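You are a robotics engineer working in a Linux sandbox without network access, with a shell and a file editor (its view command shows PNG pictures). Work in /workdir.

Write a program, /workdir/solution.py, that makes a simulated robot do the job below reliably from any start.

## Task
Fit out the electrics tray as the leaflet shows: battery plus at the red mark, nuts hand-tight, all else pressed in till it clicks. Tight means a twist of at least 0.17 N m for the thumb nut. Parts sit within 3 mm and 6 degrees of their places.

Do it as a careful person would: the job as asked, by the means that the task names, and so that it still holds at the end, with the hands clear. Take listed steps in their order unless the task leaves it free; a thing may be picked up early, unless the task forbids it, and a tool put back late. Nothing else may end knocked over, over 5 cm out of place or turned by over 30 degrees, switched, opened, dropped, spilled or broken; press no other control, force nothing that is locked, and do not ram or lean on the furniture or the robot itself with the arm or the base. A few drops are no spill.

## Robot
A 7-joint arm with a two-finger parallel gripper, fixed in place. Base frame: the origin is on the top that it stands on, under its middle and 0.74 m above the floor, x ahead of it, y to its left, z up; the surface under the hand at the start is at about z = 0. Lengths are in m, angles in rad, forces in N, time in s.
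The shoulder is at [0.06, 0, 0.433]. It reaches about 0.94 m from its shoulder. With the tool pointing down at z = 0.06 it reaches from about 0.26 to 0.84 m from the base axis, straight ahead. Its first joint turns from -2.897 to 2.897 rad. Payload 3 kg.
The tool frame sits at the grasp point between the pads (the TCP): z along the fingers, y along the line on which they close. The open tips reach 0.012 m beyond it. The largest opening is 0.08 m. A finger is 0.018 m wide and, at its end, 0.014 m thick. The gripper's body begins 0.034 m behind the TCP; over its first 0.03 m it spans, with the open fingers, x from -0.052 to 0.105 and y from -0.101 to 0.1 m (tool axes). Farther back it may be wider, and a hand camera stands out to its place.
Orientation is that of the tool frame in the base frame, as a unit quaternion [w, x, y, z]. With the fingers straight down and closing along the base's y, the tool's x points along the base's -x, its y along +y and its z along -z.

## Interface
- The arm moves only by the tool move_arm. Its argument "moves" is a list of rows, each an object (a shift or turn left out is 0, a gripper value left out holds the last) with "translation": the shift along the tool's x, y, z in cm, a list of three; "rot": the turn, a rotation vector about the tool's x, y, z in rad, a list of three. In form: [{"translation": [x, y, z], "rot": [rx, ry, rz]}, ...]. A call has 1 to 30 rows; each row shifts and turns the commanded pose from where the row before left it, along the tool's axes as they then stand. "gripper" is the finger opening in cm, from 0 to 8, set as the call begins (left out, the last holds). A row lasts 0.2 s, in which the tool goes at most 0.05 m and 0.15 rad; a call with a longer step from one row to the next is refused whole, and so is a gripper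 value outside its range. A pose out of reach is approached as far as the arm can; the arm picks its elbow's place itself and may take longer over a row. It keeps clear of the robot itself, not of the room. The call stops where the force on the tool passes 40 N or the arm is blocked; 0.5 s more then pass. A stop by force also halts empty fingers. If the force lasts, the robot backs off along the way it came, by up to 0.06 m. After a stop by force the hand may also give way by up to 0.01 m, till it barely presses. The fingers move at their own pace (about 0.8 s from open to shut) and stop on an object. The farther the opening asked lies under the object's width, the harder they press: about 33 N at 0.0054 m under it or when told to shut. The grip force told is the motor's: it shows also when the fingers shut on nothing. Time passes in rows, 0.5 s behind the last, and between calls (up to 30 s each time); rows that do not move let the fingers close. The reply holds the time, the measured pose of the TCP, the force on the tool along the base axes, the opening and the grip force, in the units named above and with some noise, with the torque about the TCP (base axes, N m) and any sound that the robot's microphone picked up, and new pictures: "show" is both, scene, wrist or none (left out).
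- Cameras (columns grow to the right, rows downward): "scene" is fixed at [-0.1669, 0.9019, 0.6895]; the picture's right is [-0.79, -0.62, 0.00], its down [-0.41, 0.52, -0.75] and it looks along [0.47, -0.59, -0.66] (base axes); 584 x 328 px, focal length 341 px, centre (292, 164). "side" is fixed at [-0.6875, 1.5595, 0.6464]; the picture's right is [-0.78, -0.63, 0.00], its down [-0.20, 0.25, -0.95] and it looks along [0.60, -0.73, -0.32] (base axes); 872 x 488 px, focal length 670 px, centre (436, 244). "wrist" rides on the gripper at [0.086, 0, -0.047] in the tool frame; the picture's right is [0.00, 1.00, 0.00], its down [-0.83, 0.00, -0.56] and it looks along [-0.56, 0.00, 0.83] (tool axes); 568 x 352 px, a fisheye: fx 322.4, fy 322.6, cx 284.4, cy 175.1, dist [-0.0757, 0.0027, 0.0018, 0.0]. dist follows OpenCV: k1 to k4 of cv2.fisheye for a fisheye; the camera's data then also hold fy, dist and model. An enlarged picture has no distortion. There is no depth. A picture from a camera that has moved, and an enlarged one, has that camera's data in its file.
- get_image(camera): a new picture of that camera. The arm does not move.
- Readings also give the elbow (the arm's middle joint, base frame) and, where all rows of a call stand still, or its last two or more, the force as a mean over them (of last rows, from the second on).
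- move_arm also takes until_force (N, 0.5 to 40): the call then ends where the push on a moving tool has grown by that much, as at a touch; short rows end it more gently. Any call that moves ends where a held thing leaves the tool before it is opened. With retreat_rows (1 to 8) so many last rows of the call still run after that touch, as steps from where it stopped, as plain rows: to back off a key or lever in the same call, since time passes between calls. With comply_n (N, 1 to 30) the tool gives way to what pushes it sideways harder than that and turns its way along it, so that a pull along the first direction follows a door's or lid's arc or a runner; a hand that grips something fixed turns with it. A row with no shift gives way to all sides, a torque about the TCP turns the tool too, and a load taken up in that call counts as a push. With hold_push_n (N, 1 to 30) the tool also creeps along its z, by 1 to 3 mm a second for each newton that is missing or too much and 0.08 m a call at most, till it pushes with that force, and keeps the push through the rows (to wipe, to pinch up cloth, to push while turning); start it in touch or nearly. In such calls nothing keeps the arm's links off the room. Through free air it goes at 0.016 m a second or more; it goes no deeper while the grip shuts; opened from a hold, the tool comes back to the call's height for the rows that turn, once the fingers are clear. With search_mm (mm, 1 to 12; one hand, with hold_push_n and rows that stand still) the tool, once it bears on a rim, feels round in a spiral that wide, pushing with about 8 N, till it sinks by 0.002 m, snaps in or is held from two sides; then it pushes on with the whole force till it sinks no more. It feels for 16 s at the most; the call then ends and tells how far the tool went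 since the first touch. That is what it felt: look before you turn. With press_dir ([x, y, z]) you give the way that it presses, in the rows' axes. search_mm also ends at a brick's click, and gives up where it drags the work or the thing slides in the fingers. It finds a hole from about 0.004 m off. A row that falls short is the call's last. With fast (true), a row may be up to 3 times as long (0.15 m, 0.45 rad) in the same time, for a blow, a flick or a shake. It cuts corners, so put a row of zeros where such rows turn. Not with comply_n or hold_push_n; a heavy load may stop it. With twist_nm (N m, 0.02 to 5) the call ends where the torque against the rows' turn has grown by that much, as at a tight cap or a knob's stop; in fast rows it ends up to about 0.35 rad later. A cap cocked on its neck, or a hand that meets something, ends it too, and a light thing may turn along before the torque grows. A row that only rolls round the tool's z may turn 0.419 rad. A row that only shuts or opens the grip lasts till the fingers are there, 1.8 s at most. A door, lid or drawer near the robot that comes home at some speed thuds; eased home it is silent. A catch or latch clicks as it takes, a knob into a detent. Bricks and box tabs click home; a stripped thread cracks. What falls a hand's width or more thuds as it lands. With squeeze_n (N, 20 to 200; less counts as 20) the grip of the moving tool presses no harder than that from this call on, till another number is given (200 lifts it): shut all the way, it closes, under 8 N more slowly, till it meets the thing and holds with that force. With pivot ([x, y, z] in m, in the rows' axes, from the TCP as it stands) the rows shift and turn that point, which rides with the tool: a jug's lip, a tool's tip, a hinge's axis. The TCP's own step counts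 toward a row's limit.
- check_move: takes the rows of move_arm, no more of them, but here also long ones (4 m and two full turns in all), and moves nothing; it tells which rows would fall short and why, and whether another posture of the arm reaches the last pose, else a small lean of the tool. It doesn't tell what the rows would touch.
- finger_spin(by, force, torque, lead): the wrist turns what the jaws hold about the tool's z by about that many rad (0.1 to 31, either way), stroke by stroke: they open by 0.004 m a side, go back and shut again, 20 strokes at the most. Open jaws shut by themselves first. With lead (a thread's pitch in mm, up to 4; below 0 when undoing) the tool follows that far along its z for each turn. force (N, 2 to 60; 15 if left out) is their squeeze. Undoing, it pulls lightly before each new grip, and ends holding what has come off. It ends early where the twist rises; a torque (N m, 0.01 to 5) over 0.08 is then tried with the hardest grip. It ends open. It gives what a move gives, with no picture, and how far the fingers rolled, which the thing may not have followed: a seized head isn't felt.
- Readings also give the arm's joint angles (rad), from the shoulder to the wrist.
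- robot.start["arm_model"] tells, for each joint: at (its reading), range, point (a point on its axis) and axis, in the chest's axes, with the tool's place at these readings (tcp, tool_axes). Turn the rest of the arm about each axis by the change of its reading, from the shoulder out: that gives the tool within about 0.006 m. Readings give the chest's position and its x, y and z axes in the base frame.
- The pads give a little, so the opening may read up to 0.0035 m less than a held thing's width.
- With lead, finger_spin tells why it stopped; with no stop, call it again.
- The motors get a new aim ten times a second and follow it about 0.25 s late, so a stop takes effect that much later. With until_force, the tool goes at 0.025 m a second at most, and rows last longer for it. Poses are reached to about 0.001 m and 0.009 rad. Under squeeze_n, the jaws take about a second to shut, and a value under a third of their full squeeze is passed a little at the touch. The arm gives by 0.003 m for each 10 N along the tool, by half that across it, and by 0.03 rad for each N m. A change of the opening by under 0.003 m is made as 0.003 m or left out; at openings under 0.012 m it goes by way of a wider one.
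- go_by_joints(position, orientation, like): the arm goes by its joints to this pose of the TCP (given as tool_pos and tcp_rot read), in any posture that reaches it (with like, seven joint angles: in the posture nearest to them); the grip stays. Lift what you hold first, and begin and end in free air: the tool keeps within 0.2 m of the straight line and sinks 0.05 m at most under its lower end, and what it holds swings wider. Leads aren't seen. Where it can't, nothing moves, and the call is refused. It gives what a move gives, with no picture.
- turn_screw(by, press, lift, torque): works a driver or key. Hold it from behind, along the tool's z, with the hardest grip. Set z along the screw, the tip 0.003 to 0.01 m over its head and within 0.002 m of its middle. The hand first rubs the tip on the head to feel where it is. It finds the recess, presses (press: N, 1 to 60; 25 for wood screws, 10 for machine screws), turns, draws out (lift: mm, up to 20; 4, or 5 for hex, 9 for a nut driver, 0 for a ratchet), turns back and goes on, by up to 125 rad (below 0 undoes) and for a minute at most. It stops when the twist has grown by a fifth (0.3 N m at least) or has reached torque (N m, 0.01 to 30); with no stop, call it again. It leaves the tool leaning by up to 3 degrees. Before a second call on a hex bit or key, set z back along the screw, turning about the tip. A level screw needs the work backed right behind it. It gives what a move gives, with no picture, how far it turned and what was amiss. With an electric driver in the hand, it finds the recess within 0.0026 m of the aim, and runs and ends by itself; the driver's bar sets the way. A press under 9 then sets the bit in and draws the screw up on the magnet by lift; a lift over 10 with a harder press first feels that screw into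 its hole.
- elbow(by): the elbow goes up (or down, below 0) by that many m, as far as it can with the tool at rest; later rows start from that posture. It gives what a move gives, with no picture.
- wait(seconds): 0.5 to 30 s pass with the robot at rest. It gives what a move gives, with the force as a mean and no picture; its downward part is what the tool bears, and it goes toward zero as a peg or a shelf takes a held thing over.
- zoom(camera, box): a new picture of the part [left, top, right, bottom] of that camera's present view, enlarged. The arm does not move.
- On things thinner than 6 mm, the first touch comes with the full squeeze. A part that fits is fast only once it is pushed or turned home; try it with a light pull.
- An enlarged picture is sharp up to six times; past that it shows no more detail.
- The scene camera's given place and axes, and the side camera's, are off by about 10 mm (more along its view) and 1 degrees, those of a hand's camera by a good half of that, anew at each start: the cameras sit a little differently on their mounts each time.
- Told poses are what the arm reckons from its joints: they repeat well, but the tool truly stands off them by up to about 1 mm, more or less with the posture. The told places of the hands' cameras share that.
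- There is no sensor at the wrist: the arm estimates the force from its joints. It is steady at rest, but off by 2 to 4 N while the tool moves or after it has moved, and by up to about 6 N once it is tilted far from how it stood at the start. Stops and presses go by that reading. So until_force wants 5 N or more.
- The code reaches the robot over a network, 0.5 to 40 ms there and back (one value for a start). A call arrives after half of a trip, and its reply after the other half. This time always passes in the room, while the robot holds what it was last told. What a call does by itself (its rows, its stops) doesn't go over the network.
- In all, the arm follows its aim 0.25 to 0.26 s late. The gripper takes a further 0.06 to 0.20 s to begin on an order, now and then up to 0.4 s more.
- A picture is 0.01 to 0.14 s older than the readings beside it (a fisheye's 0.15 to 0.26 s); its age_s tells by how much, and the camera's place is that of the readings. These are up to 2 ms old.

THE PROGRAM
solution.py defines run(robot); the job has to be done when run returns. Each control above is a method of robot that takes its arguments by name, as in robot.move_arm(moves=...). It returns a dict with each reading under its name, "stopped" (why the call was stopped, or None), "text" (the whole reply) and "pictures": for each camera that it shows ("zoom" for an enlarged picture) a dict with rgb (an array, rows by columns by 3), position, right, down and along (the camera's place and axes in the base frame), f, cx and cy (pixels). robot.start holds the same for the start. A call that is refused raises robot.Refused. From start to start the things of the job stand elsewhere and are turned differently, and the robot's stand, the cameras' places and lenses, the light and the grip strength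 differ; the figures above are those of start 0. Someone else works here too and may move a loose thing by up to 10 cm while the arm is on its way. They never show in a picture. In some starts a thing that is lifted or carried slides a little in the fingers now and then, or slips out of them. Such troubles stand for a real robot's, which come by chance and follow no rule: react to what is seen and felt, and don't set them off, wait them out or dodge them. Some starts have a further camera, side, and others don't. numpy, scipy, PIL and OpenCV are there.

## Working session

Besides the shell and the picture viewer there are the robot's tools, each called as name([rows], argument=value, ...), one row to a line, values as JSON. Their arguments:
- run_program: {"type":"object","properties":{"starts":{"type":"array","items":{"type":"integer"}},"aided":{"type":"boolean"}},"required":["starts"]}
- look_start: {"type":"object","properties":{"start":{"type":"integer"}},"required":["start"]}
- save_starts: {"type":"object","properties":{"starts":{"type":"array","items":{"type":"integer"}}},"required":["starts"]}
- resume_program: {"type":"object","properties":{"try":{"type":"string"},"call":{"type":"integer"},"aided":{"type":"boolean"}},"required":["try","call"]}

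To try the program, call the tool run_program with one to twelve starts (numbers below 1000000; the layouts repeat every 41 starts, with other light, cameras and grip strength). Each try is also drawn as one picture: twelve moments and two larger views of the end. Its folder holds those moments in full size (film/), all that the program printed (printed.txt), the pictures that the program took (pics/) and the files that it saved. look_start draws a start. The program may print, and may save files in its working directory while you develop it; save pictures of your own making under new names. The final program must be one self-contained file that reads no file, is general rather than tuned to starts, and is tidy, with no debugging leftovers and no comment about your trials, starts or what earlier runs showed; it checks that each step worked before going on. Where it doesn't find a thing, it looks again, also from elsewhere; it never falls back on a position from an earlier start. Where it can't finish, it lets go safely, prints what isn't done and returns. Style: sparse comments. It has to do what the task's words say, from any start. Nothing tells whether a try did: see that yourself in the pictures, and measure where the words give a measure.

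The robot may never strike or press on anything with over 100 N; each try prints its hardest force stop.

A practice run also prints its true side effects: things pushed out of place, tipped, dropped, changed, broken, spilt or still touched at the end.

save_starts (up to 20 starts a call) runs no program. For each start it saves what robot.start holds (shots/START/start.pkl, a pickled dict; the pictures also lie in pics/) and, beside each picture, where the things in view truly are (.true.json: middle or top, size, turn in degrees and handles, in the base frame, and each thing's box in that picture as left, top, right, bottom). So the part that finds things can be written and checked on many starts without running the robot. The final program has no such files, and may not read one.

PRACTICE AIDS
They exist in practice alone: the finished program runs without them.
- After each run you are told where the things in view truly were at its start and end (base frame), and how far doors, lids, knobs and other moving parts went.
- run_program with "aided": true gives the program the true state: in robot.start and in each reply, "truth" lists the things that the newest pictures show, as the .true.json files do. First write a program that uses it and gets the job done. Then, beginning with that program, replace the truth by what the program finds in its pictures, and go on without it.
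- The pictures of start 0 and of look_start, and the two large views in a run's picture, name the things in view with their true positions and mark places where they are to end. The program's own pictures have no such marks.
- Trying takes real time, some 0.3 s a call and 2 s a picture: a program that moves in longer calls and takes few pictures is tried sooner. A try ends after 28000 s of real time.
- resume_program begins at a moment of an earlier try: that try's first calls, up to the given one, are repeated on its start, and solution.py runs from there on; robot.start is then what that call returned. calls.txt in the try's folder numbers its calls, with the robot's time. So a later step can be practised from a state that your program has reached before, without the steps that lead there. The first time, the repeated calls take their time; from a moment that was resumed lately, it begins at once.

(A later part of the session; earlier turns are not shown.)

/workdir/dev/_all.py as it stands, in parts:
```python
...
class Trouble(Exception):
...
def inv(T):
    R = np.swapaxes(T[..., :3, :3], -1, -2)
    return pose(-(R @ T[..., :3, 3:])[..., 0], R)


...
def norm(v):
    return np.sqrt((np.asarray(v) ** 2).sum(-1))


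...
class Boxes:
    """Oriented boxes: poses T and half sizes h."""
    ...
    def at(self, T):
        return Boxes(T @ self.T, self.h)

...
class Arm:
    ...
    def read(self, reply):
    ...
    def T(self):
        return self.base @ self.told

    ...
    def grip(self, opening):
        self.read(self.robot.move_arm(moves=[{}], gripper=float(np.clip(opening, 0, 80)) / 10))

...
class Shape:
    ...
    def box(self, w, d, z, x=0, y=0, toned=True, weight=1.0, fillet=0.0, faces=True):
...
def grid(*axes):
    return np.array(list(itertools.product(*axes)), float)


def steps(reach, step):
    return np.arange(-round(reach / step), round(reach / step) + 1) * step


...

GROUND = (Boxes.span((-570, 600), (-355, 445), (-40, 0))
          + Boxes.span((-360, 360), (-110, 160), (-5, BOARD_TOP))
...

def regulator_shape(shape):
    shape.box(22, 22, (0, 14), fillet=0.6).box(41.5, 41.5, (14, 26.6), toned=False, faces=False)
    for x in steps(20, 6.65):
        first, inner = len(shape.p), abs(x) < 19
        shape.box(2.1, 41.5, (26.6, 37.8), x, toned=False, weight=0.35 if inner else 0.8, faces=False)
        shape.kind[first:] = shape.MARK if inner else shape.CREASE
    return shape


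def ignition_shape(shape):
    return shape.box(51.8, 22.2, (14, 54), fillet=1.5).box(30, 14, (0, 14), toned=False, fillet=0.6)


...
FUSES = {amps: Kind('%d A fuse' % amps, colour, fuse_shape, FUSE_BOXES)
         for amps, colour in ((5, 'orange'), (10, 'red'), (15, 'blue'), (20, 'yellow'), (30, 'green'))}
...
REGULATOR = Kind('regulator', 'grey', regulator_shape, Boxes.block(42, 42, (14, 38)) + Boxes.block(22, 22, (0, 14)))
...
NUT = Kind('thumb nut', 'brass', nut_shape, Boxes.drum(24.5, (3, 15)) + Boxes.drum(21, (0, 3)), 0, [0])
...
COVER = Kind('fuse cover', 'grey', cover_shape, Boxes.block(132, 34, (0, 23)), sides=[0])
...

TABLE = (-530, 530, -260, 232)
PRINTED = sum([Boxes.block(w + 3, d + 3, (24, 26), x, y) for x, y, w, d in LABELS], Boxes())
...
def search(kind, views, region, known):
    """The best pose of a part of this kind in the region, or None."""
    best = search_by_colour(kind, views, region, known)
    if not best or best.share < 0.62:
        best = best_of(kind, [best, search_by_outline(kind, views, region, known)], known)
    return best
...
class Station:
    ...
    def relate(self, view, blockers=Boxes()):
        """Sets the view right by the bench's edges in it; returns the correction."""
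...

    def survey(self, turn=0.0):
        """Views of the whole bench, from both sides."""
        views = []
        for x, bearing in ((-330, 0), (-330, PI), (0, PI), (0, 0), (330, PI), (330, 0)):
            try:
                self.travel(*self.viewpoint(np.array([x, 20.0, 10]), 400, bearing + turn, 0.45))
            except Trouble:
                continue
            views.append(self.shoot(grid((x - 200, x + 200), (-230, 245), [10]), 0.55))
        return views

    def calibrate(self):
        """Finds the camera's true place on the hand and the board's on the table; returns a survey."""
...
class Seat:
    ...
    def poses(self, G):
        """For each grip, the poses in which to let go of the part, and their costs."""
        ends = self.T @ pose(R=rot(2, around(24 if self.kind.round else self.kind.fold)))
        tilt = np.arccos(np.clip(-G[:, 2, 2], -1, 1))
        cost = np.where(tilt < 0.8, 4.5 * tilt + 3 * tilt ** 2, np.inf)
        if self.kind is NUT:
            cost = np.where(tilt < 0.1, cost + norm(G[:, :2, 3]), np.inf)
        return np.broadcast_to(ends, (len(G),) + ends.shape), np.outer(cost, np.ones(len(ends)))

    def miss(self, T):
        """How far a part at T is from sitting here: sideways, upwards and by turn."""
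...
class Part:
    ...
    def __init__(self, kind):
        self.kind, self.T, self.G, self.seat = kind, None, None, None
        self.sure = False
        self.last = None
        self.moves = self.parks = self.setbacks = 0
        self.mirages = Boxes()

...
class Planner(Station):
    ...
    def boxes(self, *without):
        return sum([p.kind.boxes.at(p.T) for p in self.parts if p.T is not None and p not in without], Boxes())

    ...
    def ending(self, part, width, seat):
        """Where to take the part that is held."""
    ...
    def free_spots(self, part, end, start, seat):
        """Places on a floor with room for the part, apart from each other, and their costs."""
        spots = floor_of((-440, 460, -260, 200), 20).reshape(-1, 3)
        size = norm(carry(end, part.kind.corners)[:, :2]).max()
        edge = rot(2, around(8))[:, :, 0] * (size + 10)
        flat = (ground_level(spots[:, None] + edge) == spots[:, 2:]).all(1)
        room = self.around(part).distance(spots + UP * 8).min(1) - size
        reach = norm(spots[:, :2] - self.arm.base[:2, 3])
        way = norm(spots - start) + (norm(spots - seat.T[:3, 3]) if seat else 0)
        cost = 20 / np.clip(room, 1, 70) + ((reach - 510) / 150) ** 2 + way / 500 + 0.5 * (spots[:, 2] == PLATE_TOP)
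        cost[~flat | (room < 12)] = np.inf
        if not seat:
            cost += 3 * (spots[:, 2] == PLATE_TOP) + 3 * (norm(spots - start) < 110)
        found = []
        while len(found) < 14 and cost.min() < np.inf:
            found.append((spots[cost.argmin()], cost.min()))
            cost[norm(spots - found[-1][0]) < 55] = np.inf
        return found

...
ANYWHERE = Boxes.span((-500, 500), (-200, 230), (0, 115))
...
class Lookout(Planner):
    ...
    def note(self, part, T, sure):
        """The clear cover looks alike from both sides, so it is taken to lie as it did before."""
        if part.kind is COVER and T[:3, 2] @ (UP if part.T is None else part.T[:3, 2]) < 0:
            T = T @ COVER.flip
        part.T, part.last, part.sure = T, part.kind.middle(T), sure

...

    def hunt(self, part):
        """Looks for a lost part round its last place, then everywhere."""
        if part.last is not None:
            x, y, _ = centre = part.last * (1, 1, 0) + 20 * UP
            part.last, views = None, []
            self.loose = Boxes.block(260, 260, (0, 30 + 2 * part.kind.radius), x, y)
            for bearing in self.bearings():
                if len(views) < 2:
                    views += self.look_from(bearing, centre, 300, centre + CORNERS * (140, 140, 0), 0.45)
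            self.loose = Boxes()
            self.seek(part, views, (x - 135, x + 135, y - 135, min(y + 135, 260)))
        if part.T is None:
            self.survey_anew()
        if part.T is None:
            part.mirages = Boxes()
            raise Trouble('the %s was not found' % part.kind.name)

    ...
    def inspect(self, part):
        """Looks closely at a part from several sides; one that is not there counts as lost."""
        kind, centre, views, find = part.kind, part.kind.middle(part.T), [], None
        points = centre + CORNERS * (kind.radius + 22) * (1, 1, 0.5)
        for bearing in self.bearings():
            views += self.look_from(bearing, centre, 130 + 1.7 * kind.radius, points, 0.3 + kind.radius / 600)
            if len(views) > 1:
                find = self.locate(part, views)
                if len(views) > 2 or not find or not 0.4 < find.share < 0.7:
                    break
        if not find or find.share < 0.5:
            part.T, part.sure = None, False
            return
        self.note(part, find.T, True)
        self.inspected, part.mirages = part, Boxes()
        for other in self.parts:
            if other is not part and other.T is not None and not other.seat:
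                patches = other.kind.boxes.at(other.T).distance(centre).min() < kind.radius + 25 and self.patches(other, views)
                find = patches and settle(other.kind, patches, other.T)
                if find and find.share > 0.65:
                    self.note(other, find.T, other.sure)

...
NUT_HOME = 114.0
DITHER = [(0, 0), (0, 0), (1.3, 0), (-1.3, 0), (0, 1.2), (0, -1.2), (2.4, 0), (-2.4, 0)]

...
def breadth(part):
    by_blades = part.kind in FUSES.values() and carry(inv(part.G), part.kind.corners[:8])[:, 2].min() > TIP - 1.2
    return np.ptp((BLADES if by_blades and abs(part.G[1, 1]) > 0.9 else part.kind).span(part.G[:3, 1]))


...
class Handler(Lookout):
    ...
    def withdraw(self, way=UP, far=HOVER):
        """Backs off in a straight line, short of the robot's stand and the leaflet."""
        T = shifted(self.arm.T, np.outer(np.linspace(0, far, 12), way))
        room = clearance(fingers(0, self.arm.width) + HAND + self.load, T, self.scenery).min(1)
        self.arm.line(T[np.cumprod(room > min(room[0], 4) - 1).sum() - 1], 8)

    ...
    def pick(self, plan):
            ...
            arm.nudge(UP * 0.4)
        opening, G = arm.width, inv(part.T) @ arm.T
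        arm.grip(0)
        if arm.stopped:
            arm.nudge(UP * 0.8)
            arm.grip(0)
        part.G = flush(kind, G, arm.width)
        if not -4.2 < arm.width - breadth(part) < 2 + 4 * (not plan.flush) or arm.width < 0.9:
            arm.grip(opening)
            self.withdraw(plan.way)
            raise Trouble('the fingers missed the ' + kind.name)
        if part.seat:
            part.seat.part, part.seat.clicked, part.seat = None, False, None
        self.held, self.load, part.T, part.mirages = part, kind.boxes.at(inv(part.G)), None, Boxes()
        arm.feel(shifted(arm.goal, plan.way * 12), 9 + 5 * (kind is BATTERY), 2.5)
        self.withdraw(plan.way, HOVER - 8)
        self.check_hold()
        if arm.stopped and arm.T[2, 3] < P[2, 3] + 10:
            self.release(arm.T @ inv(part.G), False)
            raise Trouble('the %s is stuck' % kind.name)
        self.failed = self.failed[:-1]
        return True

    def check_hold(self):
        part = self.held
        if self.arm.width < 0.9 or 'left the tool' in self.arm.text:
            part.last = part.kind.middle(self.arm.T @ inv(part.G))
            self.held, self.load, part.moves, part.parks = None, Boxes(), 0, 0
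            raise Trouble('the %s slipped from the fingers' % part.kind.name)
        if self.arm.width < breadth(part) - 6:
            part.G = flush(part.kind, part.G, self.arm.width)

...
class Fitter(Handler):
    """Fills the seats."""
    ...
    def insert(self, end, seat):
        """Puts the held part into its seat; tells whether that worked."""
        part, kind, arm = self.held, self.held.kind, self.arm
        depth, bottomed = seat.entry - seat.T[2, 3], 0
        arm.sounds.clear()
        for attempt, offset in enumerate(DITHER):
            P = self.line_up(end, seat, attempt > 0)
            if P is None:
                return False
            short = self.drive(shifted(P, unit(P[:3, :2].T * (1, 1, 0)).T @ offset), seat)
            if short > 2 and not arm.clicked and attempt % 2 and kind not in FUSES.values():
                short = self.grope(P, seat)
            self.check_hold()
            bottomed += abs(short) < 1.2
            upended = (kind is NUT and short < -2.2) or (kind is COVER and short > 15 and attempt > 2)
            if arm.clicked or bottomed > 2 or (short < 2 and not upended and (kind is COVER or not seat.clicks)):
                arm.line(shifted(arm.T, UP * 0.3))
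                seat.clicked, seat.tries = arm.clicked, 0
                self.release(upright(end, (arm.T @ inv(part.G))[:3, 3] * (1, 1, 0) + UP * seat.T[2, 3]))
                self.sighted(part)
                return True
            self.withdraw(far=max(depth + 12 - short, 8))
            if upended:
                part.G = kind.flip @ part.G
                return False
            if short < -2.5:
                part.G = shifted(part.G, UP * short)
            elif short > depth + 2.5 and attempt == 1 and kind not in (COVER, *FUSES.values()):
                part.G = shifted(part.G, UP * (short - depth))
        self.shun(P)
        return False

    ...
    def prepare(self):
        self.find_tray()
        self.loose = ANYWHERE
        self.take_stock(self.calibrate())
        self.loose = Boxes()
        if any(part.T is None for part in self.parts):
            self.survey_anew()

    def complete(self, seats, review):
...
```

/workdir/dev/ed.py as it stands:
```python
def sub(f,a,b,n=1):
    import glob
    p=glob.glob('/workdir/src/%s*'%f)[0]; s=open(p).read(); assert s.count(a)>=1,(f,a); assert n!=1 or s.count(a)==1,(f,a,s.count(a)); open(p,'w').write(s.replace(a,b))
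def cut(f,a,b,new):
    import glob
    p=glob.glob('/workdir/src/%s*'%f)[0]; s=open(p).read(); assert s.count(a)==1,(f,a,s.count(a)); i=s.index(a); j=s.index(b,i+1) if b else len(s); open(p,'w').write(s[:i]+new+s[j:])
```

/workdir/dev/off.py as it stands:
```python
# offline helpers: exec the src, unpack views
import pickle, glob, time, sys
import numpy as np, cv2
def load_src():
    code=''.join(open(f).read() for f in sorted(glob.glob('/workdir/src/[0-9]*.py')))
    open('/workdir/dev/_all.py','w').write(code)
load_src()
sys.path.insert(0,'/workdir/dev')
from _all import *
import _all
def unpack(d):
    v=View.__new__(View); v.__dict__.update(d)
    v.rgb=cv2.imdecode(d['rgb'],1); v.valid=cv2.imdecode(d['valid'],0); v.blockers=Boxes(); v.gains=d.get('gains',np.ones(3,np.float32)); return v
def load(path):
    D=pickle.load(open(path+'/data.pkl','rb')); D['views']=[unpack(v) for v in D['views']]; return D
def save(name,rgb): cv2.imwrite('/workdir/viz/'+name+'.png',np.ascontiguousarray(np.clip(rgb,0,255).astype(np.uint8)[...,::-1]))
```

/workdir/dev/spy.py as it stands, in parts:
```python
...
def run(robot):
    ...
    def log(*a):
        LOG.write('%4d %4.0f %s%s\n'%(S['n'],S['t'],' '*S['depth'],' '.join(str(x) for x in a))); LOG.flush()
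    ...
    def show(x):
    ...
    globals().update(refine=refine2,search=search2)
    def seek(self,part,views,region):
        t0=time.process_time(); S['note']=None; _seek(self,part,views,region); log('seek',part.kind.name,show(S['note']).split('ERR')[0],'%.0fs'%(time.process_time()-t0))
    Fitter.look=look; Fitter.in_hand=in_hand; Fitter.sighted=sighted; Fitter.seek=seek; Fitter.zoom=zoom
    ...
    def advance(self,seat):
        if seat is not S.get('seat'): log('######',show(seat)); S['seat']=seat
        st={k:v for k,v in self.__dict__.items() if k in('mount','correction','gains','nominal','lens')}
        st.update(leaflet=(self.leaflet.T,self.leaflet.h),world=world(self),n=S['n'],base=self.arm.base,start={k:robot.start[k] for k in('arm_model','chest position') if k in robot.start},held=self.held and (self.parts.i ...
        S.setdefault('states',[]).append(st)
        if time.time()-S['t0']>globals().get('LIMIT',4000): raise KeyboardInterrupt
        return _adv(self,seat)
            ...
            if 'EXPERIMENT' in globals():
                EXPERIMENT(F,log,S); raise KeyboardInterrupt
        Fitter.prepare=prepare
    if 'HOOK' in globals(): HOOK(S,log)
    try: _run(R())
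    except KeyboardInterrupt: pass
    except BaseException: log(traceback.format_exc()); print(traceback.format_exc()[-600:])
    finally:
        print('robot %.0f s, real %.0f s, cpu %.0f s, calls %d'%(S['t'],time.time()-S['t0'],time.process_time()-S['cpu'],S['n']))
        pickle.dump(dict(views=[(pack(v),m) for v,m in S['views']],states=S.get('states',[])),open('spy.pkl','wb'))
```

```bash
cd /workdir; cat src/60_planning.py; cat src/90_run.py; cat dev/ed.py
```

```text
# ---------------------------------------------------------------- choosing grips

STEP = 3.0
HOVER = 30.0
FLOOR = Boxes.block(2000, 2000, (-40, 0))


def pinches(kind, T, skewed):
    """Lines to close the fingers on: the line, the normal of the faces that it meets, and the skew between them."""
    R = T[:3, :3]
    normals = list(R.T)
    if kind.round:
        level = unit(np.cross(R[:, 2], UP)) if abs(R[2, 2]) < 0.999 else R[:, 0]
        normals = [R[:, 2]] + [spin(R[:, 2] * a) @ level for a in around(24)[:12]]
    if not skewed:
        return [(n, n, 0.0) for n in normals if abs(n[2]) < 0.4]
    lines = []
    for n in normals[:2] if kind in FUSES.values() or kind.round and abs(R[2, 2]) < 0.8 else normals:
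        for turn, roll in grid(steps(0.6, 0.2), steps(0.22, 0.11)):
            line = (rot(2, np.arctan2(n[1], n[0]) + turn) @ rot(1, roll))[:, 0]
            skew = angle_between(line, n)
            swing = norm(np.cross(kind.corners - kind.centre, unit(np.cross(line, n)) @ R)).max()
            if 0.05 < skew < np.clip(14 / swing, 0.25, 0.8) and not (turn and kind.round and abs(R[2, 2]) > 0.8):
                lines.append((line, n, skew))
    return lines


class Grips:
    """Ways to pinch a part that lies at T: the tool's poses in the part's frame (G) and in the board's (P)."""
    PAD = grid(np.arange(-8.5, 9), [0], np.arange(-8.5, TIP))

    def __init__(self, kind, T, obstacles, skewed):
        tilts = steps(0.7, 0.35) if skewed else steps(1.05, 0.0875 if kind.radius < 18 and not kind.round else 0.131)
        found = [self.on_line(kind, T, tilts, *pinch) for pinch in pinches(kind, T, skewed)]
        if skewed and kind in FUSES.values() and T[2, 2] < -0.5 and abs(T[2, 1]) < 0.4:
            found.append(self.on_line(BLADES, T, steps(0.7, 0.175), T[:3, 1], T[:3, 1], 0.06))
        found = [item for item in found if item] or [(np.zeros((0, 4, 4)), [], [], [])]
        self.G, self.width, self.cost, self.flush = (np.concatenate(column) for column in zip(*found))
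        self.P, self.obstacles = T @ self.G, obstacles
        self.room, self.ways = np.full(len(self.G), np.nan), np.tile(UP, (len(self.G), 1))
        pinned = clearance(kind.boxes, shifted(T, np.outer((0, 6, 14, 24), UP)), obstacles).min(1)
        self.cost += 3 * (pinned[1:].min() < min(pinned[0], 0) - 1.5)

    def access(self, index):
        """The cost of getting the fingers into these grips, from above or else along their length."""
        new = np.unique(index[np.isnan(self.room[index])])
        self.room[new] = passage(self.P[new], self.width[new], UP, self.obstacles)
        new = new[(self.room[new] > 1.5) & (self.P[new, 2, 2] > -0.95)]
        along = passage(self.P[new], self.width[new], -self.P[new, :3, 2], self.obstacles) + 0.7
        new, along = new[along < self.room[new]], along[along < self.room[new]]
        self.room[new], self.ways[new] = along, -self.P[new, :3, 2]
        return self.room[index]

    def on_line(self, kind, T, tilts, line, normal, skew):
        reach = kind.span(line @ T[:3, :3]) + line @ T[:3, 3]
        width = np.ptp(reach)
        if width > 68:
            return None
        middle = kind.middle(T)
        middle = middle + line * (reach.mean() - middle @ line)
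        endwise = abs(normal @ T[:3, 2]) > 0.9
        first = T[:3, 0] if endwise else T[:3, 2]
        plane = np.array([first, np.cross(normal, first)])
        half = abs(plane @ T[:3, :3]) @ kind.core
        if endwise:
            half = np.minimum(half, np.maximum(abs(kind.corners[kind.corners[:, 2] < 0.1, :2]).max(0), 2.3))
        if kind.round:
            half = 0.8 * half if endwise else np.array([kind.core[2], 3])
        down = unit(line * line[2] - UP)
        side = np.cross(line, down)
        wide, tall = half @ abs(plane @ side), half @ abs(plane[:, 2])
        low, top = kind.lowest(T), middle[2] + tall
        levels = np.linspace(max(low + 0.7, top - 24), top - 2.2, int(np.clip(2 * tall, 3, 9)))
        farthest = wide - 9 if skew and wide > 20 else np.inf
        offsets = np.unique(np.r_[np.linspace(-1, 1, 7 if skew else 11) * (wide + 7), 0].clip(-farthest, farthest))
        tilt, offset, level = grid(tilts, offsets, levels).T
        z = np.outer(np.cos(tilt), down) + np.outer(np.sin(tilt), side)
        R = np.stack([np.cross(line, z), np.broadcast_to(line, z.shape), z], -1)
        drop = abs(R[:, 2]) @ (9, width / 2 + 15, TIP)
        p = np.outer(offset, side) + np.outer((level + drop - middle[2]) / down[2], down)
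        pad = ((plane @ R) @ self.PAD.T + (p @ plane.T)[..., None]).astype(np.float32)
        touch = (abs(pad) < half[:, None]).all(1)
        area = touch.sum(1)
        lever = norm((pad * touch[:, None]).sum(2) / np.maximum(area, 1)[:, None] @ plane * (1, 1, 0.2))
        ample = min(2.4 * half.prod(), 260)
        cost = (0.45 * np.maximum(ample / np.maximum(area, 1), 1) + lever * (0.25 if kind is BATTERY else 0.04)
                + 0.5 * tilt ** 2 + 3 * abs(line[2]) + endwise * (2 if kind in FUSES.values() else 0.7)
                + (1.5 + 4 * skew) * (skew > 0) + 0.15 * np.maximum(low + 1.8 - level, 0))
        G = inv(T) @ pose(middle + p, R)
        keep = area > max((0.16 if skew else 0.08) * ample, 7)
        if kind is BAR and width > 40:
            keep = (area > 14) & (clearance(fingers(width + 1, width + 12), G, kind.boxes).min(1) > 0.45) & (not skew)
        if kind is BLADES:
            keep &= carry(inv(G), FUSE_BOXES.corners()[:8])[..., 2].min(1) > TIP - 0.5
        G = G[keep]
        G = np.r_[G, G @ pose(R=rot(2, PI))]
        return G, np.full(len(G), round(width, 1)), np.tile(cost[keep], 2), np.full(len(G), not skew)


def tightness(gap):
    return np.where(gap > -0.8, 3 / np.clip(gap + 1, 0.2, 6) - 0.5, np.inf)


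def passage(P, width, way, obstacles, ground=GROUND, length=HOVER, spare=1.0):
    """The cost of the hand's coming down to the poses P from the directions way, with its fingers just open."""
    cost, everything = np.zeros(len(P)), obstacles + ground
    way = np.broadcast_to(way, (len(P), 3))
    for w in np.unique(width):
        jaws = fingers(w, w + 2 * spare)
        tips, hand = Boxes(jaws.T[:2], jaws.h[:2]), jaws + HAND
        index = np.nonzero(np.broadcast_to(width, len(P)) == w)[0]
        gap = np.full(len(index), 5.0)
        stages = [(tips, 0, obstacles, 0), (tips, 0, ground, None), (HAND, 0, everything, 2), (jaws, 0, obstacles, 0)]
        stages += [(jaws, far, everything, 0) for far in (4.5, 11, 20) if far < length]
        stages += [(hand, far, everything, 1) for far in np.arange(length, 8, -15)]
        for movers, far, things, margin in stages:
            if len(index):
                gaps = clearance(movers, shifted(P[index], way[index] * far), things, 5 + (margin or 0)).min(1)
                gap = np.where(gaps > 0.2, gap, -1) if margin is None else np.minimum(gap, gaps - margin)
                cost[index] = tightness(gap)
                index, gap = index[gap > -0.8], gap[gap > -0.8]
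    return cost


def cheapest(costs, extras, limit=np.inf, budget=6000):
    """The index with the least cost once the extra costs, which are slow to reckon, are added; and that cost."""
    order = np.argsort(costs)[:budget]
    best = None
    for first in range(0, len(order), 300):
        index = order[first:first + 300]
        total = costs[index]
        for extra in extras[:-1]:
            index, total = index[total < limit], total[total < limit]
            total = total + extra(index) if len(index) else total
        for k in np.argsort(total):
            if total[k] >= limit:
                break
            cost = total[k] + extras[-1](index[k])
            if cost < limit:
                best, limit = index[k], cost
        if costs[order[first]] >= limit:
            break
    return best, limit if best is not None else np.inf


def run(robot):
    fitter = Fitter(robot)
    try:
        fitter.work()
    except (Trouble, robot.Refused) as trouble:
        print('Stopped:', trouble)
    fitter.retire()
    missing = [seat.kind.name for seats in fitter.steps for seat in seats if not seat.part]
    missing += ['the nuts are not tight'] * (not fitter.tight)
    print('Not done: ' + ', '.join(missing) if missing else 'The tray is fitted out.')
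def sub(f,a,b,n=1):
    import glob
    p=glob.glob('/workdir/src/%s*'%f)[0]; s=open(p).read(); assert s.count(a)>=1,(f,a); assert n!=1 or s.count(a)==1,(f,a,s.count(a)); open(p,'w').write(s.replace(a,b))
def cut(f,a,b,new):
    import glob
    p=glob.glob('/workdir/src/%s*'%f)[0]; s=open(p).read(); assert s.count(a)==1,(f,a,s.count(a)); i=s.index(a); j=s.index(b,i+1) if b else len(s); open(p,'w').write(s[:i]+new+s[j:])
```

```bash
cd /workdir; grep -n "view 87 " runs/047_start130/log.txt; awk '/ view 87 /{f=1} f{print; n++} n>34{exit}' runs/047_start130/log.txt | cut -c1-170; sed -n 95,239p src/20_arm.py
```

```text
401: 718  999  view 87 (568, 568) drift [0.5 0.1 0.2] tool [ 94.4 -40.1  79. ]/y0,t0
 718  999  view 87 (568, 568) drift [0.5 0.1 0.2] tool [ 94.4 -40.1  79. ]/y0,t0
 718  999  in_hand 1.53 shift [-0.5  0.3 -0.3] turn [ 0.1 -1.3  0.3] w41.8 ERR[ 0.6 -1.7 -0.5] tilt 0/0
 725 1011   . move [ 94.5 -40.6  55.8] F [-0.5  2.   5.1] w41.8 ['stopped in row 9: UF']
 726 1014   . move [ 93.9 -40.9  53.7] F [ 0.8  1.8 -0.6] w41.8 ['stopped in row 12: UF']
 726 1014  drive [ 94.2 -40.3  54.4]/y0,t1 [regulator 95] = -0.77 
 730 1017  view 88 (568, 568) drift [0.6 0.1 0.2] tool [ 93.9 -40.5  77.6]/y0,t1
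 730 1017  in_hand 1.60 shift [-0.8  0.2 -1.7] turn [-0.4 -0.9 -0.4] w41.8 ERR[ 0.2 -1.  -0.1] tilt 0/0
 737 1025   . move [ 93.8 -40.5  53.6] F [0.3 1.5 2.1] w41.8 ['stopped in row 9: UF']
 738 1028   . move [ 93.3 -40.6  50.4] F [ 0.1  0.5 -0.5] w41.8 ['stopped in row 11: the force on the tool passed its limit at 40 N (the readings are from after the stop)
 738 1028  drive [ 93.4 -40.5  52.7]/y0,t2 [regulator 95] = -2.37 
 742 1031  view 89 (568, 568) drift [ 0.6  0.3 -0.1] tool [ 93.2 -40.2  76.9]/y0,t2
 742 1031  in_hand 1.04 shift [-0.4 -0.1  2. ] turn [ 0.1 11.5  0.3] w41.8 ERR[-0.9 -1.6 -4.7] tilt 11/0
 749 1039   . move [ 89.1 -40.1  54.1] F [ 2.1  1.6 -1.4] w41.8 ['stopped in row 11: UF']
 750 1042   . move [ 89.3 -39.9  53.3] F [ 2.1  2.3 -2.7] w41.8 ['stopped in row 10: UF']
 750 1042  drive [ 91.1 -40.4  54.3]/y0,t-9 [regulator 95] = -0.98 
 754 1045  view 90 (568, 568) drift [0.6 0.1 0.3] tool [ 93.8 -40.6  79. ]/y0,t-9
 754 1045  in_hand 1.24 shift [-1.1  0.1  0.4] turn [ 0.2 -0.9  0.2] w41.8 ERR[ 0.9 -1.3 -5.5] tilt 1/11
 760 1052   . move [ 91.9 -40.3  59.3] F [2.6 1.3 1.9] w41.8 ['stopped in row 7: UF']
 761 1055  drive [ 92.6 -40.5  54.6]/y0,t-8 [regulator 95] = -3.89 
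 766 1060  view 91 (568, 568) drift [ 0.5 -0.  -0. ] tool [ 90.9 -40.6  74.8]/y0,t-8
 766 1060  in_hand 1.37 shift [-9.2 -1.6  4.9] turn [ 0.3 13.3 -0.1] w41.8 ERR[ 8.  -3.4 -8.3] tilt 13/32
 772 1066   . move [ 80.3 -37.8  58.1] F [2.3 0.7 2.1] w41.8 ['stopped in row 4: UF']
 773 1068   . move [ 80.1 -38.   57.9] F [2.2 1.1 0.9] w41.8 ['stopped in row 6: UF']
 773 1068  drive [ 81.1 -37.7  51.1]/y0,t-21 [regulator 95] = 6.85 
 777 1070  view 92 (568, 568) drift [ 0.6 -0.1  0.1] tool [ 81.9 -38.4  75.3]/y0,t-21
 777 1070  in_hand 1.59 shift [ 0.7  1.4 -0.1] turn [-0.2 -0.  -0. ] w41.8 ERR[ 8.8 -1.3 -6.9] tilt 0/46
 784 1079   . move [ 81.7 -41.3  50. ] F [-0.2  0.7  3.2] w41.8 ['stopped in row 11: UF']
 785 1081   . move [ 80.9 -41.1  48.6] F [0.3 0.7 2.2] w41.8 ['stopped in row 10: UF']
 785 1081  drive [ 81.8 -41.6  51.2]/y0,t-21 [regulator 95] = -2.60 
 789 1084  view 93 (568, 568) drift [ 0.6 -0.1  0.2] tool [ 82.7 -40.6  72.9]/y0,t-21
 789 1084  in_hand 1.42 shift [10.6  0.9 -4.2] turn [ 0.4 -2.  -0.1] w41.8 ERR[-2.2 -0.6 -4.7] tilt 2/48
 794 1090   . move [ 90.1 -40.9  54.9] F [ 1.9 -0.8  0.7] w41.8 ['stopped in row 5: UF']
 795 1092   . move [ 90.1 -40.9  54.9] F [1.7 0.1 0.2] w41.8 ['stopped in row 5: UF']
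 795 1092  drive [ 90.7 -41.2  48.6]/y0,t-19 [regulator 95] = 6.25 
 799 1094  view 94 (568, 568) drift [0.5 0.2 0.3] tool [ 93.4 -40.5  72.7]/y0,t-19
    def follow(self, q, T):
        """The posture that the arm slides into from q on a short straight way to T."""
        q = np.array(q, float)
        for _ in range(25):
            F = self.forward(q + np.r_[np.zeros((1, 7)), 1e-4 * np.eye(7)])
            F = np.r_[F, T[None]]
            d = np.c_[(F[1:, :3, 3] - F[0, :3, 3]) / 300, spin_of(F[1:, :3, :3] @ F[0, :3, :3].T)]
            J, error = d[:7].T / 1e-4, d[7]
            if norm(error) < 3e-4:
                return q
            step = J.T @ np.linalg.solve(J @ J.T + 1e-4 * np.eye(6), error)
            q += step * min(1, 0.2 / abs(step).max())
        return None


class Arm:
    """The robot's controls, with poses in the board's frame."""

    def __init__(self, robot):
        self.robot = robot
        self.joints = Joints(robot.start)
        self.base = np.eye(4)
        self.sounds = []
        self.read(robot.start)
        self.aim = self.told

    @property
    def clicked(self):
        return any('snap' in sound or 'click' in sound for sound in self.sounds)

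    def read(self, reply):
        w, x, y, z = reply['tcp_rot']
        self.told = pose(np.array(reply['tool_pos']) * 1000, Rotation.from_quat([x, y, z, w]).as_matrix())
        self.q = np.array(reply['joint angles'])
        self.width = reply['grip_width'] * 1000
        self.force = np.array(reply['ft_force'])
        self.torque = reply['wrist_torque'][2]
        self.text = reply['text']
        self.stopped = bool(reply['stopped']) or 'commanded pose' in self.text
        if self.stopped:
            self.aim = self.told
        self.sounds += [line[6:] for line in self.text.split('\n') if line.startswith('heard:')]

    @property
    def T(self):
        return self.base @ self.told

    @property
    def goal(self):
        return self.base @ self.aim

    def line(self, T, step=40.0, **options):
        """Moves straight to T and tells whether it got there without a stop."""
        rows = rows_of(inv(self.goal) @ T, step)
        for first in range(0, len(rows), 30):
            self.read(self.robot.move_arm(moves=rows[first:first + 30], **options))
            if self.stopped or 'fell short' in self.text:
                self.aim = self.told
                return False
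        self.aim = inv(self.base) @ T
        if 'hold_push_n' in options or norm(self.aim[:3, 3] - self.told[:3, 3]) > 14:
            self.aim = self.told
            return False
        R = self.told[:3, :3]
        held_to = shifted(self.told, -R @ (self.force @ R * GIVE))
        if norm(held_to[:3, 3] - self.aim[:3, 3]) > 3:  # near its own body the robot cuts a move short unasked
            self.aim = held_to
        return True

    def nudge(self, by, step=40.0, **options):
        return self.line(shifted(self.goal, by), step, **options)

    def feel(self, T, force=6.0, step=1.5):
        """Moves to T till something is in the way; returns how far it is left short."""
        for _ in range(4):
            before = self.T[:3, 3]
            if self.line(T, step, until_force=force):
                return 0.0
            short = norm(T[:3, 3] - self.T[:3, 3])
            if short < 2.5 or norm(self.T[:3, 3] - before) < 1.2 or not self.stopped:
                break
        return short

    def approach(self, T, way, gap):
        """Comes to gap short of T in stages that take out the arm's own error; returns the pose to aim for."""
        bias = np.zeros(6)
        for far in gap + np.array([6, 3.5, 1.5, 0]):
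            if self.feel(moved(shifted(T, way * far), bias), 7, 4) > 1.5:
                return None
            miss = T[:3, 3] - self.T[:3, 3]
            miss = np.r_[miss - way * (miss @ way), spin_of(T[:3, :3] @ self.T[:3, :3].T)]
            if norm(miss[:3]) < 0.35 and norm(miss[3:]) < 0.006:
                break
            bias += 0.8 * miss
        return moved(T, bias)

    def rub(self, path):
        """Follows a way given by poses while pressing down."""
        rows = sum([rows_of(move, 6.5) for move in inv(path[:-1]) @ path[1:]], [{}] * 3)
        for first in range(0, len(rows), 30):
            self.read(self.robot.move_arm(moves=rows[first:first + 30], hold_push_n=7, press_dir=(-self.T[2, :3]).tolist()))
            if self.stopped or 'fell short' in self.text:
                break
        self.aim = self.told

    def grip(self, opening):
        self.read(self.robot.move_arm(moves=[{}], gripper=float(np.clip(opening, 0, 80)) / 10))

    def twirl(self, angle):
        """Screws down what is between the fingers; returns how far they rolled and whether it turned hard."""
        reply = self.robot.finger_spin(by=angle, force=60, torque=0.25, lead=1)
        self.read(reply)
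        self.aim = self.told
        return reply['fingers rolled'], 'the twist at the wrist rose' in self.text or 'too hard' in self.text

    def twist(self):
        """The torque that the shut fingers meet as they roll on a little further."""
        opening, torques = self.width, []
        self.line(self.goal @ pose(R=rot(2, -0.4)))
        self.grip(0)
        for _ in range(10):
            self.line(self.goal @ pose(R=rot(2, 0.04)))
            torques.append(self.torque)
        self.grip(opening)
        return np.median(torques[1:])

    def rest(self, seconds=0.5):
        self.read(self.robot.wait(seconds=seconds))

    def swing(self, q, T=None):
        """Goes by the joints; tells whether the robot took that way."""
        target = self.joints.forward(q) if T is None else inv(self.base) @ T
        x, y, z, w = Rotation.from_matrix(target[:3, :3]).as_quat().tolist()
        try:
            self.read(self.robot.go_by_joints(position=(target[:3, 3] / 1000).tolist(), orientation=[w, x, y, z],
                                              like=np.asarray(q).tolist()))
        except self.robot.Refused:
            return False
        self.aim = target
        if self.stopped or norm(target[:3, 3] - self.told[:3, 3]) > 6:
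            self.aim = self.told
            raise Trouble('the arm was stopped on its way')
        return True
```

```bash
cd /workdir/dev; rm -rf src_v2f; cp -r ../src src_v2f; cat > e.py <<'E'
from ed import *
cut('45','def regulator_shape','def ignition_shape','''def regulator_shape(shape):
    shape.box(22, 22, (0, 14), fillet=0.6).box(42, 42, (14, 28), toned=False, fillet=1.2, faces=False)
    for x in steps(20, 20 / 3):
        first, inner = len(shape.p), abs(x) < 19
        shape.box(2, 42, (28, 38), x, toned=False, fillet=0.3, faces=False)
        shape.kind[first:] = shape.MARK if inner else shape.CREASE
        shape.weight[first:] *= np.where(shape.t[first:, 2], 1, 0.35 if inner else 0.8)
    return shape


''')
sub('62','''            cost = np.where(tilt < 0.1, cost + norm(G[:, :2, 3]), np.inf)
''','''            cost = np.where(tilt < 0.1, cost + norm(G[:, :2, 3]), np.inf)
        if self.kind is REGULATOR:  # seen across the fins, one fin is easily taken for the next
            cost = cost + 2.5 * (abs(G[:, 0, 1]) < 0.7)
''')
sub('62','self.moves = self.parks = self.setbacks = 0','self.moves = self.parks = self.setbacks = self.misses = 0')
sub('62','''        cost[~flat | (room < 12)] = np.inf
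''','''        cost += np.maximum(-150 - spots[:, 1], 0) / 60
        cost[~flat | (room < 12)] = np.inf
''')
sub('40','(-355, 445)','(-400, 445)')
sub('47','TABLE = (-530, 530, -260, 232)','WORKPLACE, TABLE = (-530, 530, -260, 232), (-570, 600, -400, 420)')
sub('50','''    def survey(self, turn=0.0):
        """Views of the whole bench, from both sides."""''','''    def survey(self, turn=0.0, y=20.0):
        """Views of a band along the table, from both sides."""''')
sub('50','np.array([x, 20.0, 10])','np.array([x, y, 10])')
sub('50','grid((x - 200, x + 200), (-230, 245), [10])','grid((x - 200, x + 200), (y - 250, y + 225), [10])')
cut('70','    def seek(','    def hunt(','''    def seek(self, part, views, region, least=0.42):
        """Searches the views for a part; a pose is offered only once till a close look has confirmed it."""
        find = search(part.kind, views, region, self.scenery + self.boxes() + part.mirages)
        if find and find.share > least + 0.08 * part.misses:
            self.note(part, find.T, find.share > 0.72 and find.resting and part.kind is not NUT)
            part.mirages += part.kind.boxes.at(find.T)

    def take_stock(self, views, region, least=0.42):
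        """Searches for the missing parts; tells whether all are found."""
        for view in views:
            self.relate(view, self.boxes())
        for part in self.parts:
            if part.T is None:
                self.seek(part, views, region, least)
        return all(part.T is not None for part in self.parts)

    def survey_anew(self):
        """Looks over the bench, and over the whole table if that leaves a part missing or in doubt."""
        self.loose, self.arm.base = ANYWHERE, self.nominal
        self.surveys += 1
        turn = 0.7 * (-1) ** self.surveys
        try:
            views = self.survey(turn)
            if not self.take_stock(views, WORKPLACE, 0.6):
                self.take_stock(views + self.survey(turn, -250.0) + self.survey(turn, 270.0), TABLE)
        finally:
            self.loose = Boxes()

''')
sub('70','''            part.mirages = Boxes()
            raise''','''            part.mirages, part.misses = Boxes(), 0
            raise''')
sub('70','min(y + 135, 260)','y + 135')
sub('70','''        if not find or find.share < 0.5:
            part.T, part.sure = None, False
            return
        self.note(part, find.T, True)
        self.inspected, part.mirages = part, Boxes()
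''','''        if not find or find.share < 0.5 + 0.12 * part.misses:
            if part.misses:
                mirage = kind.boxes.at(part.T)
                part.mirages += Boxes(mirage.T, mirage.h + 4)
            part.T, part.sure = None, False
            return
        self.note(part, find.T, True)
        self.inspected = part
        if not part.misses:
            part.mirages = Boxes()
''')
sub('80','''            arm.grip(opening)
            self.withdraw(plan.way)
            raise Trouble('the fingers missed''','''            part.misses = min(part.misses + (arm.width < 0.9), 2)
            arm.grip(opening)
            self.withdraw(plan.way)
            raise Trouble('the fingers missed''')
sub('80','''        self.held, self.load, part.T, part.mirages = part, kind.boxes.at(inv(part.G)), None, Boxes()
''','''        self.held, self.load = part, kind.boxes.at(inv(part.G))
        part.T, part.mirages, part.misses = None, Boxes(), 0
''')
sub('80','''        self.take_stock(self.calibrate())
        self.loose = Boxes()
        if any(part.T is None for part in self.parts):
            self.survey_anew()
''','''        if not self.take_stock(self.calibrate(), WORKPLACE):
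            self.survey_anew()
        self.loose = Boxes()
''')
sub('80','''        depth, bottomed = seat.entry - seat.T[2, 3], 0
        arm.sounds.clear()
        for attempt, offset in enumerate(DITHER):''','''        fuse, depth, bottomed = kind in FUSES.values(), seat.entry - seat.T[2, 3], 0
        arm.sounds.clear()
        for attempt, offset in enumerate(DITHER[:8 if fuse else 4]):''')
sub('80','attempt % 2 and kind not in FUSES.values():','attempt % 2 and not fuse:')
sub('80','''            if arm.clicked or bottomed > 2 or (short < 2 and not upended and (kind is COVER or not seat.clicks)):
''','''            slid = seat.clicks and kind is not COVER and short < -3
            if arm.clicked or bottomed > 2 or (short < 2 and not (fuse or upended or slid)):
''')
sub('80','attempt == 1 and kind not in (COVER, *FUSES.values()):','attempt == 1 and not fuse and kind is not COVER:')
sub('80','''        part = self.held
        for attempt in range(4):
            plan = plan or self.ending(part, breadth(part), seat if attempt < 3 else None)
''','''        part = self.held
        for goal in [seat] * (3 if part.kind in FUSES.values() else 2) + [None]:
            plan = plan or self.ending(part, breadth(part), goal)
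''')
sub('80','DITHER = [(0, 0), (0, 0), (1.3, 0), (-1.3, 0), (0, 1.2), (0, -1.2), (2.4, 0), (-2.4, 0)]','DITHER = [(0, 0), (0, 0), (1.3, 0), (-1.3, 0), (0, 1.2), (0, -1.2), (2.4, 0), (-2.4, 0)]')
E
python3 e.py; grep -n "TABLE\|take_stock\|\.seek(" ../src/*.py *.py | grep -v _all | cut -c1-150; python3 - <<'E'
s=open('/workdir/dev/spy.py').read()
s=s.replace("def seek(self,part,views,region):","def seek(self,part,views,region,least=0.42):").replace("_seek(self,part,views,region);","_seek(self,part,views,region,least);")
s=s.replace("calls %d'%(S['t'],time.time()-S['t0'],time.process_time()-S['cpu'],S['n']))","calls %d, rss %d'%(S['t'],time.time()-S['t0'],time.process_time()-S['cpu'],S['n'],__import__('resource').getrusage(0).ru_maxrss/1024))")
s=s.replace("log('######',show(seat));","log('######',show(seat),'rss',__import__('resource').getrusage(0).ru_maxrss//1024);")
open('/workdir/dev/spy.py','w').write(s)
E
cat build.sh; cat mock.py | head -30; cat det.py
```

```text
../src/47_search.py:3:WORKPLACE, TABLE = (-530, 530, -260, 232), (-570, 600, -400, 420)
../src/70_lookout.py:65:    def take_stock(self, views, region, least=0.42):
../src/70_lookout.py:71:                self.seek(part, views, region, least)
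../src/70_lookout.py:81:            if not self.take_stock(views, WORKPLACE, 0.6):
../src/70_lookout.py:82:                self.take_stock(views + self.survey(turn, -250.0) + self.survey(turn, 270.0), TABLE)
../src/70_lookout.py:96:            self.seek(part, views, (x - 135, x + 135, y - 135, y + 135))
../src/80_fitter.py:543:        if not self.take_stock(self.calibrate(), WORKPLACE):
det.py:7:        t0=time.time(); f=search(kind,views[4:],TABLE,known); dt=time.time()-t0
e.py:24:sub('47','TABLE = (-530, 530, -260, 232)','WORKPLACE, TABLE = (-530, 530, -260, 232), (-570, 600, -400, 420)')
e.py:37:    def take_stock(self, views, region, least=0.42):
e.py:43:                self.seek(part, views, region, least)
e.py:53:            if not self.take_stock(views, WORKPLACE, 0.6):
e.py:54:                self.take_stock(views + self.survey(turn, -250.0) + self.survey(turn, 270.0), TABLE)
e.py:89:sub('80','''        self.take_stock(self.calibrate())
e.py:93:''','''        if not self.take_stock(self.calibrate(), WORKPLACE):
t22.py:6:    f=search(kind,views[4:],TABLE,known,ign); c=carry(f.T,[(kind.corners.min(0)+kind.corners.max(0))/2])[0]
t32.py:16:for p in F.parts: t=time.time(); F.seek(p,views[6:],TABLE); peak(p.kind.name+' %.1f %s'%(time.time()-t,p.T is not None and p.kind.middle(p.T
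t33.py:16:for p in F.parts[:6]: print(p.kind.name); F.seek(p,views[6:],TABLE)
#!/bin/bash
# build.sh [extra files]: src/*.py + extras -> solution.py
cd /workdir; cat src/[0-9]*.py "$@" > solution.py; python3 -c "import ast;ast.parse(open('solution.py').read())"
# kinematic mock of the robot for planner tests
from off import *
POSES=dict(A=(285,280,-90),B=(235,380,-90),C=(470,68,-135),D=(285,380,-90),E=(285,180,-90),F=(400,-4,-135),G=(380,-235,180),H=(380,-285,180),I=(435,103,-135))
LAY=dict(A=[0,8,11,14,18,28,39,20],B=[1,4,9,34],C=[2,7,10,13,15,22],I=[26],D=[3,5,23,24,31,33,37],E=[6,16,21,25,29,38,40],F=[12,19,30],G=[17,32],H=[36,27,35])
def board_of(s):
    k=[k for k in LAY if s%41 in LAY[k]][0]; x,y,a=POSES[k]; return pose((x,y,0),rot(2,np.radians(a)))
class Mock:
    class Refused(Exception): pass
    def __init__(s,start=0):
        s.start=pickle.load(open('/workdir/shots/%d/start.pkl'%start,'rb'))
        s.J=Joints(s.start); s.q=np.array(s.start['joint angles']); s.w=0.08; s.log=[]
    def reply(s):
        T=s.J.forward(s.q); x,y,z,w=Rotation.from_matrix(T[:3,:3]).as_quat()
        return {'tcp_rot':[w,x,y,z],'tool_pos':T[:3,3]/1000,'joint angles':s.q,'wrist_torque':[0,0,0],'grip_width':s.w,'ft_force':[0,0,0],'text':'','stopped':None}
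    def go_by_joints(s,position,orientation,like):
        s.log.append(('j',round(float(abs(s.q-like).max()),1))); s.q=np.array(like); return s.reply()
    def wait(s,seconds): return s.reply()
    def move_arm(s,moves,gripper=None,**k):
        if gripper is not None: s.w=gripper/100
        T=s.J.forward(s.q)
        for m in moves:
            T=T@pose(np.array(m.get('translation',[0,0,0]))*10,spin(m.get('rot',[0,0,0])))
            q=s.J.follow(s.q,T)
            if q is None or s.J.slack(q)<0: s.log.append(('short',)); r=s.reply(); r['text']='fell short'; return r
            s.q=q
        s.log.append(('l',)); return s.reply()
def station(start):
    S=Station(Mock(start)); S.set_board(board_of(start)); return S
from dims import *
ORDER=[('battery',BATTERY),('cover',COVER),('ignition',IGNITION),('flasher',FLASHER),('regulator',REGULATOR),('relay',RELAY),('relay',RELAY),('bar',BAR),('nut',NUT),('nut',NUT),('cap',RED_CAP),('cap',BLACK_CAP)]+[('fuse%d'%a,FUSES[a]) for a in (30,15,10,10,20,5)]
def detect(st,verbose=True):
    views,tr=data(st); known=Boxes(); out=[]; msg=[]; t00=time.time()
    L=Boxes(*pickle.load(open('leaf.pkl','rb'))[st]); known=L+STAND.at(inv(board_of(st)))
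    for name,kind in ORDER:
        t0=time.time(); f=search(kind,views[4:],TABLE,known); dt=time.time()-t0
        if f is None: msg.append('%s NONE'%name); out.append((name,None,0,0)); continue
        known+=kind.boxes.at(f.T); out.append((name,f.T,f.share,f.resting))
        c=carry(f.T,[(kind.corners.min(0)+kind.corners.max(0))/2])[0]; tilt=np.degrees(angle_between(f.T[:3,2],UP))
        ts=[t for t in tr if t['name']==name]; m='%s %.2f %.1fs'%(name,f.share,dt); bad=f.share<0.6
        if ts:
            t=min(ts,key=lambda t:norm(t['c']-c)); e=c-t['c']; et=tilt-t['tilt']
            if norm(e)>2.2 or abs(et)>7: bad=True
            m+=' e%s tilt %d/%d'%(e.round(1),tilt,t['tilt'])
        if bad or verbose: msg.append(m)
    print(st,'%.0fs'%(time.time()-t00),*msg,sep='\n   ' if verbose else ' | ',flush=True)
    pickle.dump(out,open('det_%d.pkl'%st,'wb'))
def kind_of(i): return ORDER[i][1]
if __name__=='__main__':
    for st in sys.argv[2:]: detect(int(st),sys.argv[1]=='v')
```

```bash
cd /workdir/dev; cat resume.py; grep -n "slipped\|hunt\|######" ../runs/047_start124/log.txt | head -20
```

```text
# resume.py run call [experiment.py] : builds solution.py that goes on from that call
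import sys,pickle,base64,os,glob,zlib,numpy as np
run,call=sys.argv[1],int(sys.argv[2])
D=pickle.load(open('/workdir/runs/%s/spy.pkl'%run,'rb'))
st=dict([s for s in D['states'] if s['n']<=call+int(os.environ.get('SLACK',0))][-1]); st['call']=call
print('state of call',st['n'],'next',[s['n'] for s in D['states'] if s['n']>call][:2])
if st['n']<call:
    ms=[m for v,m in D['views'] if st['n']<m['n']<=call+int(os.environ.get('SLACK',0))]
    if ms:
        m=ms[-1]; st['world']=m['world']; st['held']=None
        if m.get('held'): st['held']=([i for i,w in enumerate(m['world']) if w[1] is None and w[0]==m['held'][0]][0],m.get('G2',m['held'][1]))
st['lens']=dict(st['lens']); st['lens']['rgb']=np.zeros_like(st['lens']['rgb'])
open('/tmp/state.py','w').write('\nimport pickle,base64,zlib\nSTATE=pickle.loads(zlib.decompress(base64.b64decode(%r)))\n'%base64.b64encode(zlib.compress(pickle.dumps(st))))
os.system('/workdir/dev/build.sh /tmp/state.py %s dev/spy.py'%' '.join(os.path.abspath(a) for a in sys.argv[3:]))
20:  59   60 ###### [30 A fuse -8]
74: 149  220 ###### [20 A fuse -28]
97: 186  267 ###### [10 A fuse -48]
161: 291  418 ###### [15 A fuse -68]
235: 409  580 ###### [10 A fuse -88]
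274: 468  672 hunt <10 A fuse None>
381: 639  939 ###### [5 A fuse -108]
442: 744 1070 ###### [10 A fuse -88]
```

```bash
cd /workdir/dev; sed -n 255,282p ../runs/047_start124/log.txt | cut -c1-200; cat > /tmp/lim.py <<'E'
LIMIT=1500
def HOOK(S,log):
    init=Fitter.__init__
    def init2(self,r):
        init(self,r); self.cut=True
    Fitter.__init__=init2
    w=Fitter.work
    def work(self):
        self.prepare(); self.complete(self.steps[0],False)
    Fitter.work=work
E
python3 resume.py 047_start124 468 /tmp/lim.py
```

```text
 437  627  sighted 10 A fuse True Find([398.7  26.6   3. ] z[-1.0, -0.01, 0.0] 0.83 R) ERR[-0.3 -0.4 -0. ] tilt 89/90  moved 0.9
 440  632  descend [392.6  26.5  14.9]/y-179,t-5 [0. 0. 1.] 4.25 = -0.13 
 443  635 = True 
 443  635 set_down [13.   0.   2.5]/y0,t90 [10 A fuse -88]
 443  635  free_spot <10 A fuse None> [13.   0.   2.5]/y0,t90 19.00 [391.9  26.1  49.2] [10 A fuse -88] = [-147.  -220.     2.5]/y0,t90 
 450  648  view 64 (568, 568) drift [0. 0. 0.] tool [-163.3 -220.3   34.5]/y-179,t-4
 450  648  in_hand 1.47 shift [-0.1 -1.3  0.8] turn [ 0.   0.1 -0.1] w17.7 ERR[ 0.1  0.  -0.1] tilt 90/90
 453  652  . move [-163.6 -221.7   14.8] F [0.1 1.  1.1] w17.7 ['stopped in row 5: UF']
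 454  652  release [-146.8 -220.6    2.5]/y0,t90 True
 456  655 next_step <10 A fuse [-156.3 -220.6    2.5]> [10 A fuse -88] = Plan(3.2 10 A fuse P=[-167.6 -220.6   15.5]/y-179,t45 Slot-98^3 w19 ) 
 456  655 pick Plan(3.2 10 A fuse P=[-167.6 -220.6   15.5]/y-179,t45 Slot-98^3 w19 )
 461  660  view 65 (568, 568) drift [0. 0. 0.] tool [-167.5 -220.4   55.6]/y-179,t45
 461  660  sighted 10 A fuse True Find([-155.9 -219.5    2.5] z[-1.0, -0.01, -0.0] 0.89 R) ERR[ 0.1  0.5 -0.5] tilt 90/90  moved 1.3
 464  665  descend [-167.2 -219.7   15.5]/y-179,t45 [0. 0. 1.] 5.30 = -0.25 
 467  669 = True 
 467  669 park [-99.4 -48.   28.2]/y-180,t168 [10 A fuse -98]
 468  672  . go_b [-157.2 -147.7  100.6] F [ 1.6 -2.   1. ] w0.0 ['stopped: the held thing left the tool']
 468  672 !park Trouble the arm was stopped on its way
 468  672 recover 
 468  672 hunt <10 A fuse None>
 472  674  view 66 (568, 977) drift [-0.2  0.1 -0. ] tool [-128.3  -85.9  237.1]/y-107,t-5
 478  680  view 67 (911, 1106) drift [-0.1  0.7 -0.2] tool [-104.3 -200.4  237.1]/y-227,t-5
 478  680  seek 10 A fuse Find([-46.9 -73.   26.9] z[0.02, -1.0, -0.0] 0.59 R)  5s
 478  680 inspect <10 A fuse [-46.9 -73.   26.9]>
 481  687  view 68 (568, 568) drift [-0.2  0.1 -0.3] tool [-53.2 -71.9 121.4]/y-227,t-5
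 484  693  view 69 (568, 568) drift [-0.1 -0.1 -0.2] tool [-48.1 -83.8 120.9]/y-107,t-5
 484  693  locate <10 A fuse [-46.9 -73.   26.9]> _ = Find([-46.2 -73.5  24.1] z[0.02, -1.0, -0.0] 0.60 R) ERR[  1.8 -25.5  -9.9] tilt 90/1 
 487  698  view 70 (568, 568) drift [-0.1  0.  -0.4] tool [-39.6 -74.1 120.8]/y12,t-6
state of call 468 next [478, 487]
```

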